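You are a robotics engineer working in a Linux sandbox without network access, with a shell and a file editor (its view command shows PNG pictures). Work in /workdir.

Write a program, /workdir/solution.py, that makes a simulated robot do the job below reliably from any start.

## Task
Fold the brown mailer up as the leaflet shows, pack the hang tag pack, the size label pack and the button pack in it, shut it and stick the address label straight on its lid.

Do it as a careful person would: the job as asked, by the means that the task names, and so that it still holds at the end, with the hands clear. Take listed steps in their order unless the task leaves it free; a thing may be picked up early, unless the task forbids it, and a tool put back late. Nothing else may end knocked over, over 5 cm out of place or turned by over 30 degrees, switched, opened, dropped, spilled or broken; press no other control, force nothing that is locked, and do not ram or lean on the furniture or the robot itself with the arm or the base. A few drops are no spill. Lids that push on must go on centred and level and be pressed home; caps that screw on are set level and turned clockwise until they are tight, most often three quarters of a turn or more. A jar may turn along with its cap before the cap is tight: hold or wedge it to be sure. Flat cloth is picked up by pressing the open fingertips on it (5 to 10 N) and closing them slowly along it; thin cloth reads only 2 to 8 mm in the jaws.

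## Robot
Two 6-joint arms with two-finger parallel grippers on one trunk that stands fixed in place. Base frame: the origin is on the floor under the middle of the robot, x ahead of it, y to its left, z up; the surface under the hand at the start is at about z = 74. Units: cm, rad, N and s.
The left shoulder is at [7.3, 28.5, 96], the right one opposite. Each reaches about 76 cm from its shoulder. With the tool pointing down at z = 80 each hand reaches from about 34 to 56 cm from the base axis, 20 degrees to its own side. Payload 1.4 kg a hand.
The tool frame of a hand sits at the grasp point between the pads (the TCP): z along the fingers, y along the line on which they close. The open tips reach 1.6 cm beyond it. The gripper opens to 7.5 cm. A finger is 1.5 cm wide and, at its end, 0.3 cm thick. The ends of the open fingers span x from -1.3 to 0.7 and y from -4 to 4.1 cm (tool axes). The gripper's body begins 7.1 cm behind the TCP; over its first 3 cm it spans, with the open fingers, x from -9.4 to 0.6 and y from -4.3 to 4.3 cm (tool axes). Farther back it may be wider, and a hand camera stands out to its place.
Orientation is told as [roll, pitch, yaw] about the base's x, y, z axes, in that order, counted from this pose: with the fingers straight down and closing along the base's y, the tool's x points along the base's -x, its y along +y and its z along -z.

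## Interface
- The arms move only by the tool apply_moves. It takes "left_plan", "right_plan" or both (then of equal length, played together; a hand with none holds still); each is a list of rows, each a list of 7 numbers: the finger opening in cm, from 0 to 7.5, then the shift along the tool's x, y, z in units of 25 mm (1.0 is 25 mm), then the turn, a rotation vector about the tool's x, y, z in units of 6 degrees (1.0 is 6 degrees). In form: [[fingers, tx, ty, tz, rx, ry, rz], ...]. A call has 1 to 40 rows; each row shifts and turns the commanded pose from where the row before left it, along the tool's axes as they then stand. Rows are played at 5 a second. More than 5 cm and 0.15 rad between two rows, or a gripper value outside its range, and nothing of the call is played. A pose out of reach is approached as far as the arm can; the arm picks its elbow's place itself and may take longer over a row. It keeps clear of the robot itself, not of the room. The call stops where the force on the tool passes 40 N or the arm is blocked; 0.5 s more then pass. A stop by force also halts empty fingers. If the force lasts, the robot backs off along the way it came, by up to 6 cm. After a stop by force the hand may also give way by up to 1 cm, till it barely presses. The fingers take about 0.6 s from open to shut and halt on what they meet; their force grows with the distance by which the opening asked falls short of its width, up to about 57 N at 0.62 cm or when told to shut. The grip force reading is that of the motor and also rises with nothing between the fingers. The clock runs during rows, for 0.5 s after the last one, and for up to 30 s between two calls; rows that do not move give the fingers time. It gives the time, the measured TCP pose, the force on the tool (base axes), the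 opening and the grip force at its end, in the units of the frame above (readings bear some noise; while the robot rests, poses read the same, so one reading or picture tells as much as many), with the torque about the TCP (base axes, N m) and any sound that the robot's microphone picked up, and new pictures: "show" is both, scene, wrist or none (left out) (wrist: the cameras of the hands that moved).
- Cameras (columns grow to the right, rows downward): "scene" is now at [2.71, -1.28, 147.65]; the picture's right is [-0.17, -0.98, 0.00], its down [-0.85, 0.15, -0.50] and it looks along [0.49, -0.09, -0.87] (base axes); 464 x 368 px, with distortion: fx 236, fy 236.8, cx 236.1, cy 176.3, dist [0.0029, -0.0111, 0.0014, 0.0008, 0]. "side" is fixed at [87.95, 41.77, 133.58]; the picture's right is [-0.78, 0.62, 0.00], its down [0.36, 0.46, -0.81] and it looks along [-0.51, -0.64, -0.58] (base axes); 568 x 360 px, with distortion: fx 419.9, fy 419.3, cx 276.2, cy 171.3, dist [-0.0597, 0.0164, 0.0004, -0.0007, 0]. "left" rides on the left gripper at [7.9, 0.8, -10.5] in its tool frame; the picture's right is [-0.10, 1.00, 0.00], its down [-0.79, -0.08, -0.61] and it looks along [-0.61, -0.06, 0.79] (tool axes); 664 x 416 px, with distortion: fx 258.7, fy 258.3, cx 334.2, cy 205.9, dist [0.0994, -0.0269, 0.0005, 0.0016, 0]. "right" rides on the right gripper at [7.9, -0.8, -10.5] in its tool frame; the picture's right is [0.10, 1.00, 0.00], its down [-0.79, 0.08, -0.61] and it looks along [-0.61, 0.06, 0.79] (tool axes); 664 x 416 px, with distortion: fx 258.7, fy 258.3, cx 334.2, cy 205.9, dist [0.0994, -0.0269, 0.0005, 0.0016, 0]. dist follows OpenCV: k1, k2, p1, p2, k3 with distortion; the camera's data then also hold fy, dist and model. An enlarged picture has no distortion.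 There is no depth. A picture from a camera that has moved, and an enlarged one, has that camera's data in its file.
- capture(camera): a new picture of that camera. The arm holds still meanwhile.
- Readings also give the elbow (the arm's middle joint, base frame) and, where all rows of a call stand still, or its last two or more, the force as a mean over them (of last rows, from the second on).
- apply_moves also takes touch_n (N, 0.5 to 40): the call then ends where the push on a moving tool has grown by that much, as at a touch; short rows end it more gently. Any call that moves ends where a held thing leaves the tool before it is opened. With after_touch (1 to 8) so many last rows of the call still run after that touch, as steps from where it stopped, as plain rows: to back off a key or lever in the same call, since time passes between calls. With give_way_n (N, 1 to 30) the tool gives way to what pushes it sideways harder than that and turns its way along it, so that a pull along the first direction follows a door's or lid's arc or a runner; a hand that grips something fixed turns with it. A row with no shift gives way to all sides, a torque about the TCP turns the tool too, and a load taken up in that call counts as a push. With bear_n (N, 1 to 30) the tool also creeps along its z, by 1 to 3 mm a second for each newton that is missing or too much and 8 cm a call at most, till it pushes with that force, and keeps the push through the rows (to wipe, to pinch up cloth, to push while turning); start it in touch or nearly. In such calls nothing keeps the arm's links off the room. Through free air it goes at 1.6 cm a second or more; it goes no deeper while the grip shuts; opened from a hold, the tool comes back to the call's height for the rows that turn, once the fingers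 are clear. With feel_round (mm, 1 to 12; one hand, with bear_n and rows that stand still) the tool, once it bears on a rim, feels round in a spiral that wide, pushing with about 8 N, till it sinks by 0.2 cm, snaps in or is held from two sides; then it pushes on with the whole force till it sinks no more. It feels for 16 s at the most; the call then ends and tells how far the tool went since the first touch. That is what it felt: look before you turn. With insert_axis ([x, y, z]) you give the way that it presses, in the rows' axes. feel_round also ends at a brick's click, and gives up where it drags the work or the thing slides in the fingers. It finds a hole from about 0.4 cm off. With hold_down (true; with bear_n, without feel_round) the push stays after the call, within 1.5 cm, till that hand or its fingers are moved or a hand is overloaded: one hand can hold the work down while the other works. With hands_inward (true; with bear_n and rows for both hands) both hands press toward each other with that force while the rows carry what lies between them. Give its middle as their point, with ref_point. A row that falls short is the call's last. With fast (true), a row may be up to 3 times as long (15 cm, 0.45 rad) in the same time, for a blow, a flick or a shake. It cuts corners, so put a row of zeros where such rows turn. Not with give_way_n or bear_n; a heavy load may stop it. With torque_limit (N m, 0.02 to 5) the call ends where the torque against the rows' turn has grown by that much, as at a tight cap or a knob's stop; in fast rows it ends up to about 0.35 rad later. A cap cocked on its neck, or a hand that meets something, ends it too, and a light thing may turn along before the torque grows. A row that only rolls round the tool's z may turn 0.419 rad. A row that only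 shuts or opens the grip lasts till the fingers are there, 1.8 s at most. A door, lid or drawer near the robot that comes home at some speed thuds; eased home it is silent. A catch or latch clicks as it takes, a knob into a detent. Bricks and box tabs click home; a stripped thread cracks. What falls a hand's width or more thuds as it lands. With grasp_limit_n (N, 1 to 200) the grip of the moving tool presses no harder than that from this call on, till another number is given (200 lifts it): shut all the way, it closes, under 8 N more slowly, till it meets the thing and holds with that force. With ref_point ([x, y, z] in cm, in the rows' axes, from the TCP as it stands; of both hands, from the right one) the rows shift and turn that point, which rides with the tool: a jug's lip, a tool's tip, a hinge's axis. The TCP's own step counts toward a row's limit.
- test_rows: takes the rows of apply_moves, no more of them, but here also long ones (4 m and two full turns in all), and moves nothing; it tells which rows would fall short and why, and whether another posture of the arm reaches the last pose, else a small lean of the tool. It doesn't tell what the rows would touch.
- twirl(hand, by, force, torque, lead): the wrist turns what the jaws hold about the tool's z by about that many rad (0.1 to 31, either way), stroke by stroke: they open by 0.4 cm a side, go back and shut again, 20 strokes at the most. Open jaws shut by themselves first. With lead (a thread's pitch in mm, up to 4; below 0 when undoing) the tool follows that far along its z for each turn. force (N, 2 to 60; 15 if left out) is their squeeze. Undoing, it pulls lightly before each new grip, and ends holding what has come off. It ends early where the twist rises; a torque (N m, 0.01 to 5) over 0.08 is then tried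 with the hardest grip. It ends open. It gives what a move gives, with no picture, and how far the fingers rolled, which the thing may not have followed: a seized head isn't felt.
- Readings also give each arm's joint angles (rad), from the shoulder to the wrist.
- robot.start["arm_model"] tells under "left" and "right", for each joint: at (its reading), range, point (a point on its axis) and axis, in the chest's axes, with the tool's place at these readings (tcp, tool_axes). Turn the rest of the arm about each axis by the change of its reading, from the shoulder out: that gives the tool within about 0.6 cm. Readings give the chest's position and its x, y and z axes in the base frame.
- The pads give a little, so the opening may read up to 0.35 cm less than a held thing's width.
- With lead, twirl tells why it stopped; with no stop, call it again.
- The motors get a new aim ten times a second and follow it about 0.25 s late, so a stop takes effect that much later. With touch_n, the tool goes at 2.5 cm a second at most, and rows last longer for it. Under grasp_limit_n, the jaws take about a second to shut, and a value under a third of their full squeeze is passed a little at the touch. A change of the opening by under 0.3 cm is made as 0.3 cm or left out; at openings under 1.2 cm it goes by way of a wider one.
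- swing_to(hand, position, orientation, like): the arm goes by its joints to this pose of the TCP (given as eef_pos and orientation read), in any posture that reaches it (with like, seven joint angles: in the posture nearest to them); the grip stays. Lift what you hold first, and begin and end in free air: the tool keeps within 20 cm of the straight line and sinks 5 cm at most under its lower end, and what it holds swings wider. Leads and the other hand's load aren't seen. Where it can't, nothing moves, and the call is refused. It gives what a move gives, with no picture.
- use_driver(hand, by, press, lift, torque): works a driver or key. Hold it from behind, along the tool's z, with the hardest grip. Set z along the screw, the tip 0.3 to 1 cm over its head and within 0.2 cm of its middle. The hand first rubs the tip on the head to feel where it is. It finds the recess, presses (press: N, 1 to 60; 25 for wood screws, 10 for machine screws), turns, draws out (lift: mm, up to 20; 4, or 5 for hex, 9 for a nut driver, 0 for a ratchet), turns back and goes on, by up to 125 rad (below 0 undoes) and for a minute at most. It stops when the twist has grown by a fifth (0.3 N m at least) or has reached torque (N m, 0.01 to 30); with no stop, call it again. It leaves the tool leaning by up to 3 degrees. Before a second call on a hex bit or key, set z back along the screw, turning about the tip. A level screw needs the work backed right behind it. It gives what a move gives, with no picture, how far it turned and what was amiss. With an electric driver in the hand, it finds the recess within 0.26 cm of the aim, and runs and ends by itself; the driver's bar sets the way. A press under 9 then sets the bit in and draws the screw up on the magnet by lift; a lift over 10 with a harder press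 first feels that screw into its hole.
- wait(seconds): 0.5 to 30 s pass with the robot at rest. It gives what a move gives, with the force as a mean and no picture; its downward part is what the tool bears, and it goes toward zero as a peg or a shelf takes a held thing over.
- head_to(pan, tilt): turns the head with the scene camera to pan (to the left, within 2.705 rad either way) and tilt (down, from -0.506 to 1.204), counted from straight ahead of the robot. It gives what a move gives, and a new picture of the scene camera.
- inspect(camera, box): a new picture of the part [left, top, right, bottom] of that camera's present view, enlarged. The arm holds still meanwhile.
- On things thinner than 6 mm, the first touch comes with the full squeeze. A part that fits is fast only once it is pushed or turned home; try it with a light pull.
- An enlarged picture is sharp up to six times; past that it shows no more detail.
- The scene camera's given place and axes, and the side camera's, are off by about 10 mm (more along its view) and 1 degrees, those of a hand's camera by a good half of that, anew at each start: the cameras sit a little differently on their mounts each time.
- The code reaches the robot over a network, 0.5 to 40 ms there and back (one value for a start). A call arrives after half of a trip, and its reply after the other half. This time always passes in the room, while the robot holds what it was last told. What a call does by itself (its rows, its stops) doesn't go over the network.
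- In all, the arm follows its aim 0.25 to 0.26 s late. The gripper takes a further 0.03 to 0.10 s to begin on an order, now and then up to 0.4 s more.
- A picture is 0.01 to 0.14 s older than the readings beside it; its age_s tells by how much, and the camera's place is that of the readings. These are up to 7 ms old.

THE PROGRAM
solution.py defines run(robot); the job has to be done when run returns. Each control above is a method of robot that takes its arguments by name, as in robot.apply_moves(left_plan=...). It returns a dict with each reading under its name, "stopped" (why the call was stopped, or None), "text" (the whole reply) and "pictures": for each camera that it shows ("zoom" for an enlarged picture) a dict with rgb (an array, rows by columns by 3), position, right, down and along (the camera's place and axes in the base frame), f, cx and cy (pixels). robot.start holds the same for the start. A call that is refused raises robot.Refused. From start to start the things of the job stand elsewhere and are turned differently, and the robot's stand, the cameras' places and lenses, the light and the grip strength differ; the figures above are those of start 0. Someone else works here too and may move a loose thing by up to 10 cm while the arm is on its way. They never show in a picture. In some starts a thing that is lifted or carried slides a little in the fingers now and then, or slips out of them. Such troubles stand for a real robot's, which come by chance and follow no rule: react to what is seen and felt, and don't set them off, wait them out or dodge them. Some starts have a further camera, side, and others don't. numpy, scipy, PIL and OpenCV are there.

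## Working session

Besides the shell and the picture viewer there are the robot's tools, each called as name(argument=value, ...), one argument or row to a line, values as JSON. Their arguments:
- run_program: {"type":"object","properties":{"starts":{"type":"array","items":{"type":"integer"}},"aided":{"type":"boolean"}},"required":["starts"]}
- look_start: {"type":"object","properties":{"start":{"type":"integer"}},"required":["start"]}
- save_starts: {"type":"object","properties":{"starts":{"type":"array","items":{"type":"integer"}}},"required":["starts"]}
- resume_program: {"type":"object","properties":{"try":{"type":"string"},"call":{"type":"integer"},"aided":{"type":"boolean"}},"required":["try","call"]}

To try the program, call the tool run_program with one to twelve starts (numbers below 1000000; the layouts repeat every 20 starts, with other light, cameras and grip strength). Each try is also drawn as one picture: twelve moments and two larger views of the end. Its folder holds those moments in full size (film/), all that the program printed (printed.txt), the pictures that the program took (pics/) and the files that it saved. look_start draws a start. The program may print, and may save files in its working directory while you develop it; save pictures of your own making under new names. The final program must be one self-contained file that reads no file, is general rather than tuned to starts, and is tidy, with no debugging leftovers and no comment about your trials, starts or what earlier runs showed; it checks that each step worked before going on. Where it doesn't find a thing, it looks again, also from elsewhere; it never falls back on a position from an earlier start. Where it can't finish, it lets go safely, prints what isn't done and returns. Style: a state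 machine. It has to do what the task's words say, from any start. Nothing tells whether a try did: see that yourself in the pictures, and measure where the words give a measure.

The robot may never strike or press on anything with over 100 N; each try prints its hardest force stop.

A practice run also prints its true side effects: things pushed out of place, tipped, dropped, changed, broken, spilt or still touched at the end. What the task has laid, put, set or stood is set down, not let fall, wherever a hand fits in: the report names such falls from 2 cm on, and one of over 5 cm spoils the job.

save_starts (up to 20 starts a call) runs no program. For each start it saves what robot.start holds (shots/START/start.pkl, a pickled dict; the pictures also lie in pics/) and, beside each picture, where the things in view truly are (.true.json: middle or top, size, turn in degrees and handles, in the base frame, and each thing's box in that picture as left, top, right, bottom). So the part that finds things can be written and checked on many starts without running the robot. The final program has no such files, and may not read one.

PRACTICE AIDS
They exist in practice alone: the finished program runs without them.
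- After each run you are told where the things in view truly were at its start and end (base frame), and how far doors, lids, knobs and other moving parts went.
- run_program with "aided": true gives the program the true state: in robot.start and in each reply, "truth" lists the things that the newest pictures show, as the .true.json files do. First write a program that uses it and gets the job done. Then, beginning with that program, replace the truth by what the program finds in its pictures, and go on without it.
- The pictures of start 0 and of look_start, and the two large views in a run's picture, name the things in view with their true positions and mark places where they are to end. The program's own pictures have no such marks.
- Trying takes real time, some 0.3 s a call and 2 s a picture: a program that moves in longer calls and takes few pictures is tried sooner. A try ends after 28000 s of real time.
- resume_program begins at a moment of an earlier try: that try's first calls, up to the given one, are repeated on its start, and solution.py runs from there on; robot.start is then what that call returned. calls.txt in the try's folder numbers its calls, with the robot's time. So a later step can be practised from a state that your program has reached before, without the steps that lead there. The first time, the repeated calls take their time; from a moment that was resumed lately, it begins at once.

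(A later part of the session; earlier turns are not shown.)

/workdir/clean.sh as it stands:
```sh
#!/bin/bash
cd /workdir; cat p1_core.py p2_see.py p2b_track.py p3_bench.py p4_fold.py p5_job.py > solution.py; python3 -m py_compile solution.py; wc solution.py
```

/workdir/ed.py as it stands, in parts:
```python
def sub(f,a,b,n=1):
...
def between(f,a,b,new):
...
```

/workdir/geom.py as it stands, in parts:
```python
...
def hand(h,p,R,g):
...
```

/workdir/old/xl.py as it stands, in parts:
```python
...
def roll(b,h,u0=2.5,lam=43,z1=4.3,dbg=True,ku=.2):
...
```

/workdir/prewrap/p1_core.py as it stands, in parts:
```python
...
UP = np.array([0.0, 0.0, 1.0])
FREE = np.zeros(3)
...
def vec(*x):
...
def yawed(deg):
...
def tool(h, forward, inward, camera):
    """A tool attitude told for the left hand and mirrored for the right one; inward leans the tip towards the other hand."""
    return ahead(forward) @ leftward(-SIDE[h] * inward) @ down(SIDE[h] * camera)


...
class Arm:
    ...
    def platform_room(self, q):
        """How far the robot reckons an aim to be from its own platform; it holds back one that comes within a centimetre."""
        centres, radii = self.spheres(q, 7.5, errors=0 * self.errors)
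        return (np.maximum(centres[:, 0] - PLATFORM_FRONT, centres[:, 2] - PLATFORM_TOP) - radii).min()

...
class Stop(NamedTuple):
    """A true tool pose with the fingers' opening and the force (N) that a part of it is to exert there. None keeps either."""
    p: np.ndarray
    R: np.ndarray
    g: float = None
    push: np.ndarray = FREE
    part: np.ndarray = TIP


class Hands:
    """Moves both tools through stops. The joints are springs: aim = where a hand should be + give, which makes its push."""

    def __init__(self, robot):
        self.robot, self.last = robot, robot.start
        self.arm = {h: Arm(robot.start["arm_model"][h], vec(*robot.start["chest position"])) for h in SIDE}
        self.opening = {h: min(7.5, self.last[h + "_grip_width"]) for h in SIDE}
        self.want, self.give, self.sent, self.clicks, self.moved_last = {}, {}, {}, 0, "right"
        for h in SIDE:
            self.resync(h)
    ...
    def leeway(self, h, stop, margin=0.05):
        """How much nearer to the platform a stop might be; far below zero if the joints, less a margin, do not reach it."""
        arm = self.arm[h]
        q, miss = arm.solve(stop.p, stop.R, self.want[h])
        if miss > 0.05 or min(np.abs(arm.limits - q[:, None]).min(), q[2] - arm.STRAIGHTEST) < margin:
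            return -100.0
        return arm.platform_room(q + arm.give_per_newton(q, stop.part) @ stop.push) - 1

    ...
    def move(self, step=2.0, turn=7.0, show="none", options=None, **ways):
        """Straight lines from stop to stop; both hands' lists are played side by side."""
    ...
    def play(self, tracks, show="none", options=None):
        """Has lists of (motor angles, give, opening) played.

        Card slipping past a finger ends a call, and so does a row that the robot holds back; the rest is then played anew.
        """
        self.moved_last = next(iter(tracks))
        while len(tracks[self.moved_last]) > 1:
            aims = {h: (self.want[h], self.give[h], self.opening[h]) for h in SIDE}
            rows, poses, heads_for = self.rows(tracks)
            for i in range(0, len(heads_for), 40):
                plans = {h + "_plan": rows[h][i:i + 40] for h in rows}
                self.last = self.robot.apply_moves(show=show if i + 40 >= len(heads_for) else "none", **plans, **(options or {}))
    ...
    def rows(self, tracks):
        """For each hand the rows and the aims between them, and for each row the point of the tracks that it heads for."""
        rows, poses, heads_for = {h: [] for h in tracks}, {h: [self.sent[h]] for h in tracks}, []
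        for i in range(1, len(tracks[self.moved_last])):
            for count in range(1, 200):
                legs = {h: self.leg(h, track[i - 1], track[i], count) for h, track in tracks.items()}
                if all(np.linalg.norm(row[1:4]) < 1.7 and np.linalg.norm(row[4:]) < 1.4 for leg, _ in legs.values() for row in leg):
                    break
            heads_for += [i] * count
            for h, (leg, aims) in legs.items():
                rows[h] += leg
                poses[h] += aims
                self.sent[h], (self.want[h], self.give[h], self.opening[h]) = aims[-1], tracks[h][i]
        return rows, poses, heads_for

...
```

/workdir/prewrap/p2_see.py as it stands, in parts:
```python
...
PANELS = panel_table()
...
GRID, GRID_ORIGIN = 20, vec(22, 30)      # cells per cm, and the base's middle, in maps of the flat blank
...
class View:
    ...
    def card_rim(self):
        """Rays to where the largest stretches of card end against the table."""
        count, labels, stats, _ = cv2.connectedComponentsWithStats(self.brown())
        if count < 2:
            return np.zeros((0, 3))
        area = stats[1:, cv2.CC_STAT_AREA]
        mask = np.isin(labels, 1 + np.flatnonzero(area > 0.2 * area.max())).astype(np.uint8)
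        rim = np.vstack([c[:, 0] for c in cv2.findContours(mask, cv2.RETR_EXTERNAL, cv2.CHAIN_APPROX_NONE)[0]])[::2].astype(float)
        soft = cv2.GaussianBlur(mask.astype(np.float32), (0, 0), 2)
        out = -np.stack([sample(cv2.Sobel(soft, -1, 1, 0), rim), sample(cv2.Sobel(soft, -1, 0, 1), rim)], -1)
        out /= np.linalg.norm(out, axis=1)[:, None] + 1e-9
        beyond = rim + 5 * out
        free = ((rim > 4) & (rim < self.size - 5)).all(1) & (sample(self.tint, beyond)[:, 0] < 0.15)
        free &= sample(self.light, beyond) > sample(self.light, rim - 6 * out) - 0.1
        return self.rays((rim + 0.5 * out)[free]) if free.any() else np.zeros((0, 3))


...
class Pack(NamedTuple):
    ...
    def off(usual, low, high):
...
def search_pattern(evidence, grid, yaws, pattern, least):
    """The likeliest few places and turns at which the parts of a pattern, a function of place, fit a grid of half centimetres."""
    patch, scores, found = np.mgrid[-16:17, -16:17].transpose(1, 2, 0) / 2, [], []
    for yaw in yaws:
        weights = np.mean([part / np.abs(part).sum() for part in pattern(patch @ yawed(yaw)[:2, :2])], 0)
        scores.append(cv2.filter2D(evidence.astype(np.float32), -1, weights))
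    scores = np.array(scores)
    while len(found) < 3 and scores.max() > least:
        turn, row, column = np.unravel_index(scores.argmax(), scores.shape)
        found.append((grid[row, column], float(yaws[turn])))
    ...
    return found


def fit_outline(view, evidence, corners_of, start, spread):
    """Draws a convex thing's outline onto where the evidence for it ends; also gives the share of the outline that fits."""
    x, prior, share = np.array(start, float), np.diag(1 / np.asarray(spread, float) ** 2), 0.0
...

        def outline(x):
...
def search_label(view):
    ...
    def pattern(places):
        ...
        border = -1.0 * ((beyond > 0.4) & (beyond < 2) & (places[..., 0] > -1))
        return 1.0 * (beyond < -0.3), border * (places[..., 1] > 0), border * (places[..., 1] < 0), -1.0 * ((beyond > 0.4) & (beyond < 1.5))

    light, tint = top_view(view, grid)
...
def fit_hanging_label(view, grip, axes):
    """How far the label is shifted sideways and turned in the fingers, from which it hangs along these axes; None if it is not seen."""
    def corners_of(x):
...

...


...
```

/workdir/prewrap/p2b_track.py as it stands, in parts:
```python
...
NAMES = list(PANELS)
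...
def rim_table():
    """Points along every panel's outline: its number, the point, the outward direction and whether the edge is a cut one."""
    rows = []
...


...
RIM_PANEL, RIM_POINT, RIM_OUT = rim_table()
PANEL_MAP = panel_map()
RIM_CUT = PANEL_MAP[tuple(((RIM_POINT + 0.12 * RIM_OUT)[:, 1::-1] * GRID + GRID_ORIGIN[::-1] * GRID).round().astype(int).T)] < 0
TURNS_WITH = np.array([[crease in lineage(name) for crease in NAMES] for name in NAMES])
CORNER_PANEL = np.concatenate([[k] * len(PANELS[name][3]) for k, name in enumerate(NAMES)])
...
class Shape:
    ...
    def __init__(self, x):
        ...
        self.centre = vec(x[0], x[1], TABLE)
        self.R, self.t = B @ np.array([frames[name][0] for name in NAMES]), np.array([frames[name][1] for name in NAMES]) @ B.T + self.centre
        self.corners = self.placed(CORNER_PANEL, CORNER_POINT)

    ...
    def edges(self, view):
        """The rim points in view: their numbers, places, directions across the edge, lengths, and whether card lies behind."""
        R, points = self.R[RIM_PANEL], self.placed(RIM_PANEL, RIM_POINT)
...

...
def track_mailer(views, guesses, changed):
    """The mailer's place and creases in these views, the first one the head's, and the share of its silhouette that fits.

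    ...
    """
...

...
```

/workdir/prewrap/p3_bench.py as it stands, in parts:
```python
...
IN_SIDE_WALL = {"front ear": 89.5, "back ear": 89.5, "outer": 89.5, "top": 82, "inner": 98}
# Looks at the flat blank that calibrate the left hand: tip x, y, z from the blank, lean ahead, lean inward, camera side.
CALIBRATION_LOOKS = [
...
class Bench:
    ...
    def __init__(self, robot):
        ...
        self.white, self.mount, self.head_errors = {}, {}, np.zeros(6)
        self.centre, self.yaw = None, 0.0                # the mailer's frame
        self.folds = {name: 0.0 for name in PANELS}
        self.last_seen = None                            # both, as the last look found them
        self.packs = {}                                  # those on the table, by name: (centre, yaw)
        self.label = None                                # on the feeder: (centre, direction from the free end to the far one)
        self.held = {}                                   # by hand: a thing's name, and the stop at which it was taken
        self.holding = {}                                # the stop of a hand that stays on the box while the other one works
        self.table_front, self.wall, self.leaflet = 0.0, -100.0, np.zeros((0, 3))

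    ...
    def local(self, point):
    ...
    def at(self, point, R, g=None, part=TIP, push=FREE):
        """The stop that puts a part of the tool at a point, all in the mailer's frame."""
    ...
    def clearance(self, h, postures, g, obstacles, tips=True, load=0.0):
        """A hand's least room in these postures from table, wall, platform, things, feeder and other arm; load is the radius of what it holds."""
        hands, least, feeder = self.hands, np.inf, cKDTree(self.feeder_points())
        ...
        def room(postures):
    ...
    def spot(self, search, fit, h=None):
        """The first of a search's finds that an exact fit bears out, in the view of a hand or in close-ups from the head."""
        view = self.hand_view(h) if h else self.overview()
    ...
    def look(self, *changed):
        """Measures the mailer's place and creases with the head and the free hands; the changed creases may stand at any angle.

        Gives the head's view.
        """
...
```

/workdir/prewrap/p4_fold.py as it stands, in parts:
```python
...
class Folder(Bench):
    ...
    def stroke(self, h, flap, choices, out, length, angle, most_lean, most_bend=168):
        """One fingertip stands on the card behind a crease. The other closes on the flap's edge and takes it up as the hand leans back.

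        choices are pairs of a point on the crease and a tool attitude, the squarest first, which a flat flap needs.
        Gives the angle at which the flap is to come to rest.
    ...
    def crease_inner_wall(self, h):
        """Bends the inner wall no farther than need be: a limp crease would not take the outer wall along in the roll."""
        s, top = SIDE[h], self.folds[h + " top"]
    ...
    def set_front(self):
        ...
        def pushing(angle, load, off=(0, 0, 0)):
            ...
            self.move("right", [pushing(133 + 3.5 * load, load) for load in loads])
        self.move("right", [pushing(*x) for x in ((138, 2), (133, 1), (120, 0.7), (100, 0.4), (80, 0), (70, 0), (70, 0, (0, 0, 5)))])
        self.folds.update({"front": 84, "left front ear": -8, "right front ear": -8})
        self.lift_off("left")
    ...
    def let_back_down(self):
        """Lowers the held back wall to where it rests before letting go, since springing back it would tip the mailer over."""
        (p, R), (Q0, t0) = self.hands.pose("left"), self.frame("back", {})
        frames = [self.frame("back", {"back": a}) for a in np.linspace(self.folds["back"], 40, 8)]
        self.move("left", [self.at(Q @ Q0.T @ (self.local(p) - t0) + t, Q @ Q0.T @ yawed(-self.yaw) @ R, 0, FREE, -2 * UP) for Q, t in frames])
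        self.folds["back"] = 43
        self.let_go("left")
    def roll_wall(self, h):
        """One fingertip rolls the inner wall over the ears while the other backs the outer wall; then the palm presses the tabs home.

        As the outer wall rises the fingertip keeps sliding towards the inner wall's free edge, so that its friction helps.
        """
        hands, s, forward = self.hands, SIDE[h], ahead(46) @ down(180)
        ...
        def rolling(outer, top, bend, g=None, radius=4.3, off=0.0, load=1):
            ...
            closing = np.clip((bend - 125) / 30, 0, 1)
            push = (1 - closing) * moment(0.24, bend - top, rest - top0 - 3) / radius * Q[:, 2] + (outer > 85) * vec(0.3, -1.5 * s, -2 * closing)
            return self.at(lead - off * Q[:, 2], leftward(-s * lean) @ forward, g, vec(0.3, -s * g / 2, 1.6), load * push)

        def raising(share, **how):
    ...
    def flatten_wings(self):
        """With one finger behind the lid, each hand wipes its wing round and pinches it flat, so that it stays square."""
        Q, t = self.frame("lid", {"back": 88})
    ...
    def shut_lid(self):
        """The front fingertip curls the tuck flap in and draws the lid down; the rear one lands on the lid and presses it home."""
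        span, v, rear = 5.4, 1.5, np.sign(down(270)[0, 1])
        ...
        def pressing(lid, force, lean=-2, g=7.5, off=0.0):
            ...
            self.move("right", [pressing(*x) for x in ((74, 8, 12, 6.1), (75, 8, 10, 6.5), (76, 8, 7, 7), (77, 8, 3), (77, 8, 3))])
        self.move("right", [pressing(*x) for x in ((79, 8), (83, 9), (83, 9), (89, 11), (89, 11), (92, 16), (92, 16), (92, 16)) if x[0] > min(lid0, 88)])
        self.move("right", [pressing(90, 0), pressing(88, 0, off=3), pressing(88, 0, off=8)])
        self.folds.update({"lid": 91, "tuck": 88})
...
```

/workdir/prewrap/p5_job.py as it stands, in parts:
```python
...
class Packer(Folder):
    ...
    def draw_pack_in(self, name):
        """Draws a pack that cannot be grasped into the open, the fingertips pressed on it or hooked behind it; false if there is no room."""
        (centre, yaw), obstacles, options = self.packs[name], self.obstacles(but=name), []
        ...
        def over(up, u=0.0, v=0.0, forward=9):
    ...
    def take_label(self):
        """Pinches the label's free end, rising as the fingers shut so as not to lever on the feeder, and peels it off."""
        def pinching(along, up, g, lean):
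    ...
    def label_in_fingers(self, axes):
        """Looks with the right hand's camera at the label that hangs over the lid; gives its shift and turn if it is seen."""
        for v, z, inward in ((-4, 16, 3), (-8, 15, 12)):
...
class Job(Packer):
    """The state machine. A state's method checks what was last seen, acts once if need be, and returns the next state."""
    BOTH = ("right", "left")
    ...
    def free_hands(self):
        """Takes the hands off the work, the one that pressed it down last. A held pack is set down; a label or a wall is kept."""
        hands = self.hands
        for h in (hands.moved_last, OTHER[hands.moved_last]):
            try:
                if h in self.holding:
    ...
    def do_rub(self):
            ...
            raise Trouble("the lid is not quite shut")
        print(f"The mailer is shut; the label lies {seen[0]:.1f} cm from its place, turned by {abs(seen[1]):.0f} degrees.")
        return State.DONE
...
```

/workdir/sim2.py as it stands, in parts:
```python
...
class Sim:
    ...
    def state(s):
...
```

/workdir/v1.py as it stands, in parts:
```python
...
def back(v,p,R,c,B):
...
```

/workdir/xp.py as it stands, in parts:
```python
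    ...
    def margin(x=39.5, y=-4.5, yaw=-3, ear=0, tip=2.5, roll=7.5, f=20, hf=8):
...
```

```bash
cd /workdir && python3 - <<'E'
from ed import *
f='p1_core.py'
sub(f,'"""A tool attitude told for the left hand and mirrored for the right one; inward leans the tip towards the other hand."""','"""An attitude told for the left hand and mirrored for the right; inward leans the tip towards the other hand."""')
sub(f,'"""How far the robot reckons an aim to be from its own platform; it holds back one that comes within a centimetre."""','"""How far the robot reckons an aim to be from its own platform; it holds back one that comes within 1 cm."""')
sub(f,'"""A true tool pose with the fingers\' opening and the force (N) that a part of it is to exert there. None keeps either."""','"""A true tool pose, the fingers\' opening, and the force (N) that a part is to exert. None keeps either."""')
sub(f,'"""Moves both tools through stops. The joints are springs: aim = where a hand should be + give, which makes its push."""','"""Moves both tools through stops. The joints are springs: aim = wanted place + give, which makes the push."""')
sub(f,'"""How much nearer to the platform a stop might be; far below zero if the joints, less a margin, do not reach it."""','"""How much nearer to the platform a stop might be; far below zero if it is out of reach, less a margin."""')
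sub(f,'Card slipping past a finger ends a call, and so does a row that the robot holds back; the rest is then played anew.','Card slipping past a finger ends a call, and so does a row that the robot holds back; the rest is played anew.')
sub(f,'''re.findall(r"(left|right) hand out of reach.*?row (\\d+):.*?short by ([\\d.]+) cm and ([\\d.]+) rad", self.last["text"])''','self.FELL_SHORT.findall(self.last["text"])')
sub(f,'which makes the push."""\n','which makes the push."""\n    FELL_SHORT = re.compile(r"(left|right) hand out of reach.*?row (\\d+):.*?short by ([\\d.]+) cm and ([\\d.]+) rad")\n')
sub(f,'"""For each hand the rows and the aims between them, and for each row the point of the tracks that it heads for."""','"""Each hand\'s rows and the aims between them, and for each row the point of the tracks that it heads for."""')
f='p2_see.py'
sub(f,'''        rim = np.vstack([c[:, 0] for c in cv2.findContours(mask, cv2.RETR_EXTERNAL, cv2.CHAIN_APPROX_NONE)[0]])[::2].astype(float)
''','''        contours, _ = cv2.findContours(mask, cv2.RETR_EXTERNAL, cv2.CHAIN_APPROX_NONE)
        rim = np.vstack([contour[:, 0] for contour in contours])[::2].astype(float)
''')
sub(f,'"""The likeliest few places and turns at which the parts of a pattern, a function of place, fit a grid of half centimetres."""','"""The likeliest few places and turns at which a pattern\'s parts, functions of place, fit a grid of 0.5 cm."""')
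sub(f,'"""Draws a convex thing\'s outline onto where the evidence for it ends; also gives the share of the outline that fits."""','"""Draws a convex thing\'s outline onto where the evidence for it ends; also gives the share of it that fits."""')
sub(f,'''        return 1.0 * (beyond < -0.3), border * (places[..., 1] > 0), border * (places[..., 1] < 0), -1.0 * ((beyond > 0.4) & (beyond < 1.5))
''','''        ring = -1.0 * ((beyond > 0.4) & (beyond < 1.5))
        return 1.0 * (beyond < -0.3), border * (places[..., 1] > 0), border * (places[..., 1] < 0), ring
''')
sub(f,'"""How far the label is shifted sideways and turned in the fingers, from which it hangs along these axes; None if it is not seen."""','"""The label\'s sideways shift and turn in the fingers, from which it hangs along these axes, if it is seen."""')
sub(f,'< 0.2)\n\n\n\n# ---','< 0.2)\n\n\n# ---')
f='p2b_track.py'
sub(f,'"""Points along every panel\'s outline: its number, the point, the outward direction and whether the edge is a cut one."""','"""Points along every panel\'s outline: the panels\' numbers, the points and the outward directions."""')
sub(f,'''RIM_CUT = PANEL_MAP[tuple(((RIM_POINT + 0.12 * RIM_OUT)[:, 1::-1] * GRID + GRID_ORIGIN[::-1] * GRID).round().astype(int).T)] < 0
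''','''BESIDE_RIM = ((RIM_POINT + 0.12 * RIM_OUT)[:, :2] * GRID + GRID_ORIGIN * GRID).round().astype(int)
RIM_CUT = PANEL_MAP[BESIDE_RIM[:, 1], BESIDE_RIM[:, 0]] < 0
''')
sub(f,'''        self.R, self.t = B @ np.array([frames[name][0] for name in NAMES]), np.array([frames[name][1] for name in NAMES]) @ B.T + self.centre
''','''        self.R = B @ np.array([frames[name][0] for name in NAMES])
        self.t = np.array([frames[name][1] for name in NAMES]) @ B.T + self.centre
''')
sub(f,'"""The rim points in view: their numbers, places, directions across the edge, lengths, and whether card lies behind."""','"""The rim points in view: numbers, places, directions across the edge, lengths, and if card lies behind."""')
sub(f,"The mailer's place and creases in these views, the first one the head's, and the share of its silhouette that fits.","The mailer's place and creases in these views, the head's first, and the share of its silhouette that fits.")
f='p3_bench.py'
sub(f,'# Looks at the flat blank that calibrate the left hand: tip x, y, z from the blank, lean ahead, lean inward, camera side.','# Looks that calibrate the left hand: tip x, y, z from the flat blank, lean ahead, lean inward, camera side.')
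between(f,"        self.centre, self.yaw = None, 0.0 ","        self.table_front, self.wall, self.leaflet = 0.0","""        self.centre, self.yaw = None, 0.0      # the mailer's frame
        self.folds = {name: 0.0 for name in PANELS}
        self.last_seen = None                  # both, as the last look found them
        self.packs = {}                        # those on the table, by name: (centre, yaw)
        self.label = None                      # on the feeder: (centre, direction from the free end to the far one)
        self.held = {}                         # by hand: a thing's name, and the stop at which it was taken
        self.holding = {}                      # the stop of a hand that stays on the box while the other one works
""")
sub(f,'''"""A hand's least room in these postures from table, wall, platform, things, feeder and other arm; load is the radius of what it holds."""''','''"""A hand's least room in these postures from table, wall, platform, things, feeder and other arm.

        load is the radius of what it holds.
        """''')
sub(f,'"""The first of a search\'s finds that an exact fit bears out, in the view of a hand or in close-ups from the head."""','"""The first of a search\'s finds that an exact fit bears out, in a hand\'s view or in the head\'s close-ups."""')
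sub(f,'''"""Measures the mailer's place and creases with the head and the free hands; the changed creases may stand at any angle.

        Gives the head's view.''','''"""Measures the mailer's place and creases with the head and the free hands, and gives the head's view.

        The changed creases may stand at any angle.''')
f='p4_fold.py'
sub(f,'''"""One fingertip stands on the card behind a crease. The other closes on the flap's edge and takes it up as the hand leans back.

''','''"""Raises a flap with one hand.

        One fingertip stands behind the crease; the other closes on the flap's edge and lifts it as the hand leans.
''')
sub(f,'"""Bends the inner wall no farther than need be: a limp crease would not take the outer wall along in the roll."""','"""Bends the inner wall no farther than need be: a limp crease would not take the outer wall along later."""')
sub(f,'''        self.move("right", [pushing(*x) for x in ((138, 2), (133, 1), (120, 0.7), (100, 0.4), (80, 0), (70, 0), (70, 0, (0, 0, 5)))])
''','''        easing = (138, 2), (133, 1), (120, 0.7), (100, 0.4), (80, 0), (70, 0), (70, 0, (0, 0, 5))
        self.move("right", [pushing(*x) for x in easing])
''')
sub(f,'"""Lowers the held back wall to where it rests before letting go, since springing back it would tip the mailer over."""','"""Lowers the held back wall to where it rests before letting go: springing back, it would tip the mailer."""')
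sub(f,'''        self.move("left", [self.at(Q @ Q0.T @ (self.local(p) - t0) + t, Q @ Q0.T @ yawed(-self.yaw) @ R, 0, FREE, -2 * UP) for Q, t in frames])
''','''        p, R = Q0.T @ (self.local(p) - t0), Q0.T @ yawed(-self.yaw) @ R
        self.move("left", [self.at(Q @ p + t, Q @ R, 0, FREE, -2 * UP) for Q, t in frames])
''')
sub(f,'''"""One fingertip rolls the inner wall over the ears while the other backs the outer wall; then the palm presses the tabs home.

        As the outer wall rises the fingertip keeps sliding towards the inner wall's free edge, so that its friction helps.
''','''"""One fingertip rolls the inner wall over the ears while the other backs the outer wall.

        As the outer wall rises the fingertip keeps sliding towards the inner wall's free edge, so that its friction
        helps. Then the palm presses the tabs home.
''')
sub(f,'''radius * Q[:, 2] + (outer > 85) * vec(0.3, -1.5 * s, -2 * closing)
''','''radius * Q[:, 2]
            push += (outer > 85) * vec(0.3, -1.5 * s, -2 * closing)
''')
sub(f,'"""With one finger behind the lid, each hand wipes its wing round and pinches it flat, so that it stays square."""','"""With one finger behind the lid, each hand wipes its wing round and pinches it flat, so it stays square."""')
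sub(f,'"""The front fingertip curls the tuck flap in and draws the lid down; the rear one lands on the lid and presses it home."""','"""The front fingertip curls the tuck flap in and draws the lid down; the rear one presses the lid home."""')
sub(f,'''        self.move("right", [pressing(*x) for x in ((79, 8), (83, 9), (83, 9), (89, 11), (89, 11), (92, 16), (92, 16), (92, 16)) if x[0] > min(lid0, 88)])
''','''        home = (79, 8), (83, 9), (83, 9), (89, 11), (89, 11), (92, 16), (92, 16), (92, 16)
        self.move("right", [pressing(lid, force) for lid, force in home if lid > min(lid0, 88)])
''')
f='p5_job.py'
sub(f,'''"""Draws a pack that cannot be grasped into the open, the fingertips pressed on it or hooked behind it; false if there is no room."""''','''"""Draws a pack that cannot be grasped into the open; false if there is no room.

        The fingertips are pressed on it or hooked behind it.
        """''')
sub(f,'"""Pinches the label\'s free end, rising as the fingers shut so as not to lever on the feeder, and peels it off."""','"""Pinches the label\'s free end, rising as the fingers shut so as not to lever on the feeder, and lifts it."""')
sub(f,'"""Looks with the right hand\'s camera at the label that hangs over the lid; gives its shift and turn if it is seen."""','"""The shift and turn of the label that hangs over the lid, if the right hand\'s camera sees it."""')
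sub(f,'"""The state machine. A state\'s method checks what was last seen, acts once if need be, and returns the next state."""','"""The state machine. A state\'s method checks what was last seen, acts once if need be, and gives the next state."""')
sub(f,'''"""Takes the hands off the work, the one that pressed it down last. A held pack is set down; a label or a wall is kept."""''','''"""Takes the hands off the work, the one that pressed it down last.

        A held pack is set down; a label or a wall is kept.
        """''')
sub(f,'''        print(f"The mailer is shut; the label lies {seen[0]:.1f} cm from its place, turned by {abs(seen[1]):.0f} degrees.")''','''        off, turn = seen
        print(f"The mailer is shut; the label lies {off:.1f} cm from its place, turned by {abs(turn):.0f} degrees.")''')
E
cp p1_core.py p2_see.py p2b_track.py p3_bench.py p4_fold.py p5_job.py prewrap/; python3 wrap.py write; for f in p1_core p2_see p2b_track p3_bench p4_fold p5_job; do diff prewrap/$f.py $f.py | grep '^>' | cut -c3-; done | cut -c1-125 | awk 'NR%1==0' | sed 's/^\( \{20\}\) */\1/' | head -220
```

```text
                    (-4.4, 0, -13, 3.1), (-4.4, 0, -16.6, 3.6), (-8.3, 0, -10, 1.5),
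                    (8.6, 0, -11.6, 2.1), (4, 0, -11.8, 0.8)])
        load = [np.cross(masses[j - 2:] - points[j], -UP) @ axes[j] @ vec(0.1, 0.04, 0.04, 0.08)[j - 2:]
                for j in (2, 3)]
                more = 0 * give if push is None else self.arm[h].give_per_newton(self.arm[h].solve(p, R, q)[0],
                    part) @ push - give
                need = max(np.linalg.norm(p - p0) / step, np.degrees(np.linalg.norm(legs[h][3])) / turn,
                    abs(more).max() / 0.03)
                    tracks[h].append((self.solve(h, p0 + k * shift, R0 @ rot(k * swing), tracks[h][-1][0]),
                    give + k * more, g))
                self.last = self.robot.apply_moves(show=show if i + 40 >= len(heads_for)
                    else "none", **plans, **(options or {}))
                tracks = {h: tracks[h][point:] if h in tracks else [aims[h]] * (heads_for[-1] + 1 - point)
                    for h in SIDE}
                if all(np.linalg.norm(row[1:4]) < 1.7 and np.linalg.norm(row[4:]) < 1.4
                    for leg, _ in legs.values() for row in leg):
        return self.play({h: [(self.want[h], self.give[h], self.opening[h] if g is None else g)] * (rows + 1)},
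                    show, options)
    wing = [(12.15, 7.66), (12.4, 8.6), (12.8, 9.6), (13.5, 10.6), (15.0, 12.0),
            (16.7, 13.0), (20.3, 13.0), (22.25, 7.66)]
        mask = ((off[..., 0] > -0.22) & (off[..., 0] < 0.25)
                & (abs(off[..., 1] - 0.42 * off[..., 0]) < 0.08)).astype(np.uint8)
        return cv2.morphologyEx(cv2.morphologyEx(mask, cv2.MORPH_OPEN, np.ones((3, 3))),
                    cv2.MORPH_CLOSE, np.ones((3, 3)))
    miss = [sample(OUTLINE, ((eye + d * ((z - eye[2]) / drop)[:, None])[:, :2] + GRID_ORIGIN) * GRID)
            for z in (0, CARD)]
        patch = cv2.resize(cv2.GaussianBlur(red[y - 25:y + 30, x - 30:x + 30], (0, 0), 0.5),
                    None, fx=4, fy=4, interpolation=cv2.INTER_CUBIC)
        parts = [slopes(lambda x: 0.02 * (first.pixels(finger_ends(width), mounted(mount, x)) - ends).ravel(),
                    errors, [1e-4] * 21)] * 600
    errors = robust_fit(linearised, Arm.USUAL, Arm.SPREAD,
                    [3, 3, 2, 2, 1, 1, 0.5, 0.5, 0.3, 0.3, 0.2, 0.2, 0.15, 0.15], 0.6)
    return cv2.morphologyEx(image, cv2.MORPH_CLOSE,
                    cv2.getStructuringElement(cv2.MORPH_ELLIPSE, (int(pixels) | 1,) * 2))
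        offsets, points, lengths = np.linspace(-reach, reach,
                    25), points.reshape(-1, 2) * per_cm, np.tile(lengths, len(along))
        inside, outside = (sample(evidence, points[:, None] + (offsets * per_cm + pixel)[:, None] * out[:, None])
                    for pixel in (-1.5, 1.5))
    return search_pattern(without_print(tint_match(top_view(view, grid)[1], tint), 3),
                    grid, range(0, 180, 10), pattern, 0.35)
    x, share = fit_outline(view, evidence, lambda x: block(vec(*x[:2], centre[2]), x[2], size),
                    (*centre[:2], yaw), (2, 2, 20))
    evidence = np.clip((without_print(light.astype(np.float32), 3) + 0.3) / 0.25, -1,
                    1) * (light > -3) * (np.abs(tint) < 0.3).all(-1)
    x, share = fit_outline(view, whiteness(view, centre), lambda x: block(x[:3], x[3], LABEL),
                    (*centre, heading), (2, 2, 0.3, 20))
        eye, rays = np.einsum("ki,kij->kj", view.p - self.t,
                    self.R)[:, None], (points + 0.25 * across - view.p) @ self.R
        cells = np.clip((eye[..., :2] + far[..., None] * rays[..., :2] + GRID_ORIGIN) * GRID + 0.5,
                    0, 60 * GRID - 1).astype(int)
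        on_card = np.clip(np.minimum(inside[..., 0], outside[..., 0]) + 0.7, 0,
                    1) * (np.maximum(inside[..., 0], outside[..., 0]) > 0.3)
        score = cv2.matchTemplate(padded.astype(np.float32), mask - (cv2.dilate(mask, np.ones((7, 7))) - mask) / 2,
                    cv2.TM_CCORR) / mask.sum()
                rows.append(np.c_[peaks @ offsets / (peaks.sum(1) + 1e-9), steps.max(1), length,
                    inner, shape.motion(rim, points, across)])
        return np.r_[3, 3, 10,
                    [of_changed if name in changed else 0.5 if name.endswith("top") else of_others for name in NAMES]]
    kept = [refine_mailer(views, shift_mailer(views[0], shift_mailer(views[0], x)),
                    spread(0.5, 0.5), (1.2, 0.7, 0.4))[0] for x in guesses]
    return max((refine_mailer(views, x, spread(12, 3), (0.7, 0.5, 0.35, 0.35)) for x in kept),
               key=lambda fit: score(fit[0]))
LOOKOUT = {h: Stop(vec(29, 20 * s - 4, TABLE + 24), yawed(-58 * s) @ ahead(28) @ down(180), 7.5)
           for h, s in SIDE.items()}
PACK_LOOKS = [Stop(vec(x, y, TABLE + 24), ahead(lean) @ down(180), 7.5)
              for x, y, lean in ((27, -28, 0), (36, -24, 25), (30, -6, 15))]
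        places = product(np.arange(max(31, self.table_front + 7), 43, 0.5),
                    np.arange(max(-9, self.wall + 37), 1, 0.5), [0])
        return vec(*min(places, key=lambda place: np.linalg.norm(place - best)
                    + 10 * max(0, 1.2 - blank_gap(place, fixed))))
        return np.vstack([np.zeros((0, 3))]
                    + [block(*place, PACKS[name].size, 1.2) for name, place in self.packs.items() if name != but])
        mailer = [self.world(points @ frames[name][0].T + frames[name][1])
                  for name, points in PANEL_POINTS.items() if name != but]
            gaps = [z - TABLE + 0.5, y - self.wall - 1, np.maximum(x - PLATFORM_FRONT, z - PLATFORM_TOP),
                    obstacles.query(centres)[0] - 0.3,
                    feeder.query(centres)[0] - 0.3,
                    (np.linalg.norm(centres[:, None] - others, axis=2) - their_radii).min(1) - 1]
        return min(least, *self.clearance(h, [hands.solve(h, stop.p, stop.R, hands.want[h]) for stop in stops],
                    stops[0].g, obstacles, tips))
        leaning = (stop._replace(p=point - R @ stop.part, R=R)
                   for R in (ahead(lean) @ stop.R for lean in range(0, 40, 5)))
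        stops = [Stop(middle + vec(x, y * SIDE[h], z) - tool(h, *lean) @ TIP, tool(h, *lean), 7.5)
                 for x, y, z, *lean in CALIBRATION_LOOKS]
                if found := self.spot(lambda view: search_pack(view, name), lambda view,
                    *rough: fit_pack(view, name, *rough), stop and "right"):
            x, share = max((x, share), track_mailer(views, guesses, [*changed, *self.loose_creases()]),
                    key=lambda fit: fit[1])
        self.holding[h] = stop._replace(p=self.centre + (*shift, 0) + yawed(turn) @ (stop.p - self.centre),
                    R=yawed(turn) @ stop.R)
        self.move(h, [stop._replace(push=-2 * UP)] + [self.holding[h]._replace(push=-2 * UP)] * 2 + [self.holding[h]],
                  step=1, turn=3)
            for lean in np.r_[[1, 5, 9, 13] if flat
                    else [1, 7, 13], np.linspace(13, most_lean, (most_lean - 13) // 8 + 2)[1:]]:
            if self.room_at(h, [stand(lean, 7.5, press), stand(-4, 7.5, press - 3 * out)] + stops[::-2],
                    obstacles) > needed:
            self.move(h, [stand(tilt + a, 7.1, footed, asked=asked) for a in np.linspace(0, 1.5, 6)],
                    options=dict(grasp_limit_n=squeeze))
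        self.move(h, [stand(lean, g, -12 * UP) for g in np.linspace(hands.width(h), 7.5, 4)[[1, 2, 3, 3]]],
                  options=dict(grasp_limit_n=200))
        self.move(h, [stand(lean, 7.5), stand(lean, 7.5, up=1.5), self.eased(h, stand(lean / 2, 7.5, up=length + 2.5))],
                  turn=8.2)
        self.folds[h + " inner"] = self.stroke(h, h + " inner", choices, (0, s), 6.3,
                    top + self.folds[h + " inner"], 55, 76) - top
        self.folds[name] = self.stroke("right", name, choices, (0, s), 5.15, self.folds[name], 50
                    if self.folds[name] < 31 else 40)
            return self.at(tip + off, R, 0, vec(0, s * 0.22, 1.6),
                    load * moment(0.374, angle) / (5 if angle > 70 else 6.18) * normal)
        above, astride = (Stop(stop.p + (stop.R - R) @ CORNER, R, 4)
                    for stop in (pinching(start, up=6), pinching(start)))
            (Q, t), R = self.frame(h + " inner",
                    folds), leftward(-s * (90 - outer - inner)) @ ahead(forward) @ down(180)
            rooms[steep, forward] = min(0.4, self.room_at(h, approach()
                    + [pinching(90, 25, load=1), pinching(46, 36, 3, 7)], things))
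        self.move(h, [pinching(a, np.interp(a, [40, 90], [steep, 25]), load=1)
                    for a in [*np.arange(start + 10, 90, 10), 90, 90]])
                return self.at(Q @ (vec(9.3, 10.3 * SIDE[h], CARD / 2) - back * riding[:, 2]) + t,
                    Q @ riding, g, TIP, -press * UP)
            g = g or np.clip(across @ P[:, 2] / cos_sin(lean + outer - 90)[0],
                    np.clip(np.linalg.norm(across), 1.3, 5), 7.5)
            return self.at(lead - off * Q[:, 2], leftward(-s * lean) @ forward, g,
                    vec(0.3, -s * g / 2, 1.6), load * push)
        self.move(h, [raising(share) for share in np.linspace(0.1, 1, 10)]
                  + [rolling(88, 10, 84, 7.5), rolling(89, 12, 100)])
        both({"left": np.linspace(start["left"], 90, 11).clip(None, 30),
              "right": np.linspace(start["right"], 132, 11).clip(None, 120)})
        both([step for step in ((75, 2.3), (90, 2), (105, 1.8), (118, 1.5), (130, 1.1), (140, 0.7))
              if step[0] > self.folds["left wing"]])
        both([(164, 0.3, 0), (152, 0.6, 0.3), (138, 0.9, 0.3), (125, 1.2, 0, 0, 0, 5), (115, 1.2, 0, 1, 0, 6.6)],
             options=dict(grasp_limit_n=200))
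        self.move("right", [pinching(lid0, *x)
                    for x in ((0, 30, 4, 1.8), (8, 28, 2.5, 0.6), (16, 26, 1.2, 0.2), (25, 25))])
            push = on_tuck * Q[:, 2] + (lacking / max(11 * s, 5) * Q[:, 0] if clear
                    else lacking / (along - 11.97) * L[:, 2])
            return self.at(L @ vec(17.4, v, -off) + e, ahead(lean) @ down(270), g,
                    vec(0, rear * g / 2, 1.6), force * L[:, 2])
                    + [curling(max(lid, lid0), max(tuck, tuck0 + more), 1, lean)
                    for lid, tuck, more, lean in ((14, 45, 8, 20), (28, 55, 14, 16))])
            curl = [(36, 65, 1, 14), (39, 78, 1.2), (41, 90, 1), (42, 100, 0.7), (43, 108, 0.3),
                    (45, 113), (49, 114), (53, 114), (58, 114), (63, 113), (68, 111)]
            self.steer("right", [curling(*x) for x in curl] + [curling(71, 109, radius=3.2)]
                    + [curling(73, 107, radius=2.9)] * 3)
            self.move("right", [pressing(*x)
                    for x in ((74, 8, 12, 6.1), (75, 8, 10, 6.5), (76, 8, 7, 7), (77, 8, 3), (77, 8, 3))])
            (Q, t), R = self.frame("tuck", {"back": 90, "lid": lid}), ahead(np.interp(lid, [-20, 40],
                    [25, 42])) @ down(270)
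            return self.at(Q @ vec(28.45, 0, CARD) + t + off, R, 0,
                    vec(0, np.sign(R[0, 1]) * 0.65, -0.6), vec(1.5 * load, 0, 0))
        self.move("right", [lifting(start, 0, (-1.5, 0, -0.5))]
                  + [lifting(lid) for lid in [*np.arange(start, -24, -9), -24, -24]])
            return np.vstack([start] + [np.linspace(a, b, int(np.abs((b - a) / (1.5, 1.5, 4)).max()) + 2)[1:]
                    for a, b in zip((start,) + poses, poses)])
                    stops = [Stop(vec(x, y, TABLE) + yawed(yaw) @ point - R @ CORNER, R, 0, FREE, CORNER)
                    for x, y, yaw in way]
            return [stop._replace(p=stop.p + offsets[h], push=6 * (0.8 * heading - UP))
                    for stop, heading in zip(stops, headings[:1] + headings)]
        hands.move(**{h: [end._replace(p=end.p + (end.p - hands.pose(h)[0]) * (1, 1, 0))] * 2
                    for h, end in ends.items()})
            if self.room_at("right", [pack_stop(centre, camera + skew, lean, g, up) for up in (0, 6)],
                    obstacles, True) > 0.3:
        for place in sorted(spots, key=lambda spot: np.linalg.norm(spot[0][:2] - corners, axis=1).min()
                    + 3 * (spot[1] != 180)):
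            if room[:, 1].min() < self.wall + 1 or others.query(room)[0].min() < 1 or self.in_way(name, place, way,
                    0.8):
                way = [(0, up, 0) for up in (6, 2.6, 2.1, 1.7)] + [(back, 1.7, 4)
                    for back in (0, 0, 3, 6)] + [(6, 1.7, 0), (6, 6, 0)]
                way = [(back - behind, up, 0)
                    for back, up in ((1, 6), (0, 2.5), (0, 1), (5, 1), (9.5, 1), (8.5, 1.3), (9.5, 6))]
            stops = [Stop(vec(*centre[:2], TABLE + up) - back * out - R @ CORNER, R, g,
                    -n * (UP + 0.4 * (back > 0) * out), CORNER) for back, up, n in way]
            room = min(self.room_at("right", stops[::2], obstacles),
                    obstacles.query(swept)[0].min(), swept[:, 1].min() - self.wall)
        lean = next((a for a in (60, 55, 50)
                    if all(self.hands.reaches("left", pinching(-4, up, 0, a)) for up in (0, 6))), 45)
        self.move("left", [sloping(slope, 0.5)] * 2 + [sloping(angle) for angle in np.linspace(slope - 3, 7, 4)],
                  step=1)
        holding = [self.at(LABEL_PLACE + (1.5, v, up), tool("right", 5, 35, 90), 0, CORNER, -n * UP)
                   for v, up, n in ((-3, 5, 0), (0, 1, 0), (0, 0, 0), (0, 0, 6))]
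            print(f"Gave up {reason}. Not done:",
                  "; ".join(state.value for state in states[states.index(self.state):-1]))
            if not any(self.shift_pack(name, way)
                    for name in sorted(self.packs, key=lambda name: name not in blocking)):
        elif not self.locked(holder) and (self.folds["back"] < 70 or off[2] > 4.5
                    and self.may_try("taking the ears anew", 3)):
        if self.tucked() and (self.lid_gap() < 1
                    or not self.may_try("pressing the lid home", 1 if self.lid_gap() < 6 else 4)):
```

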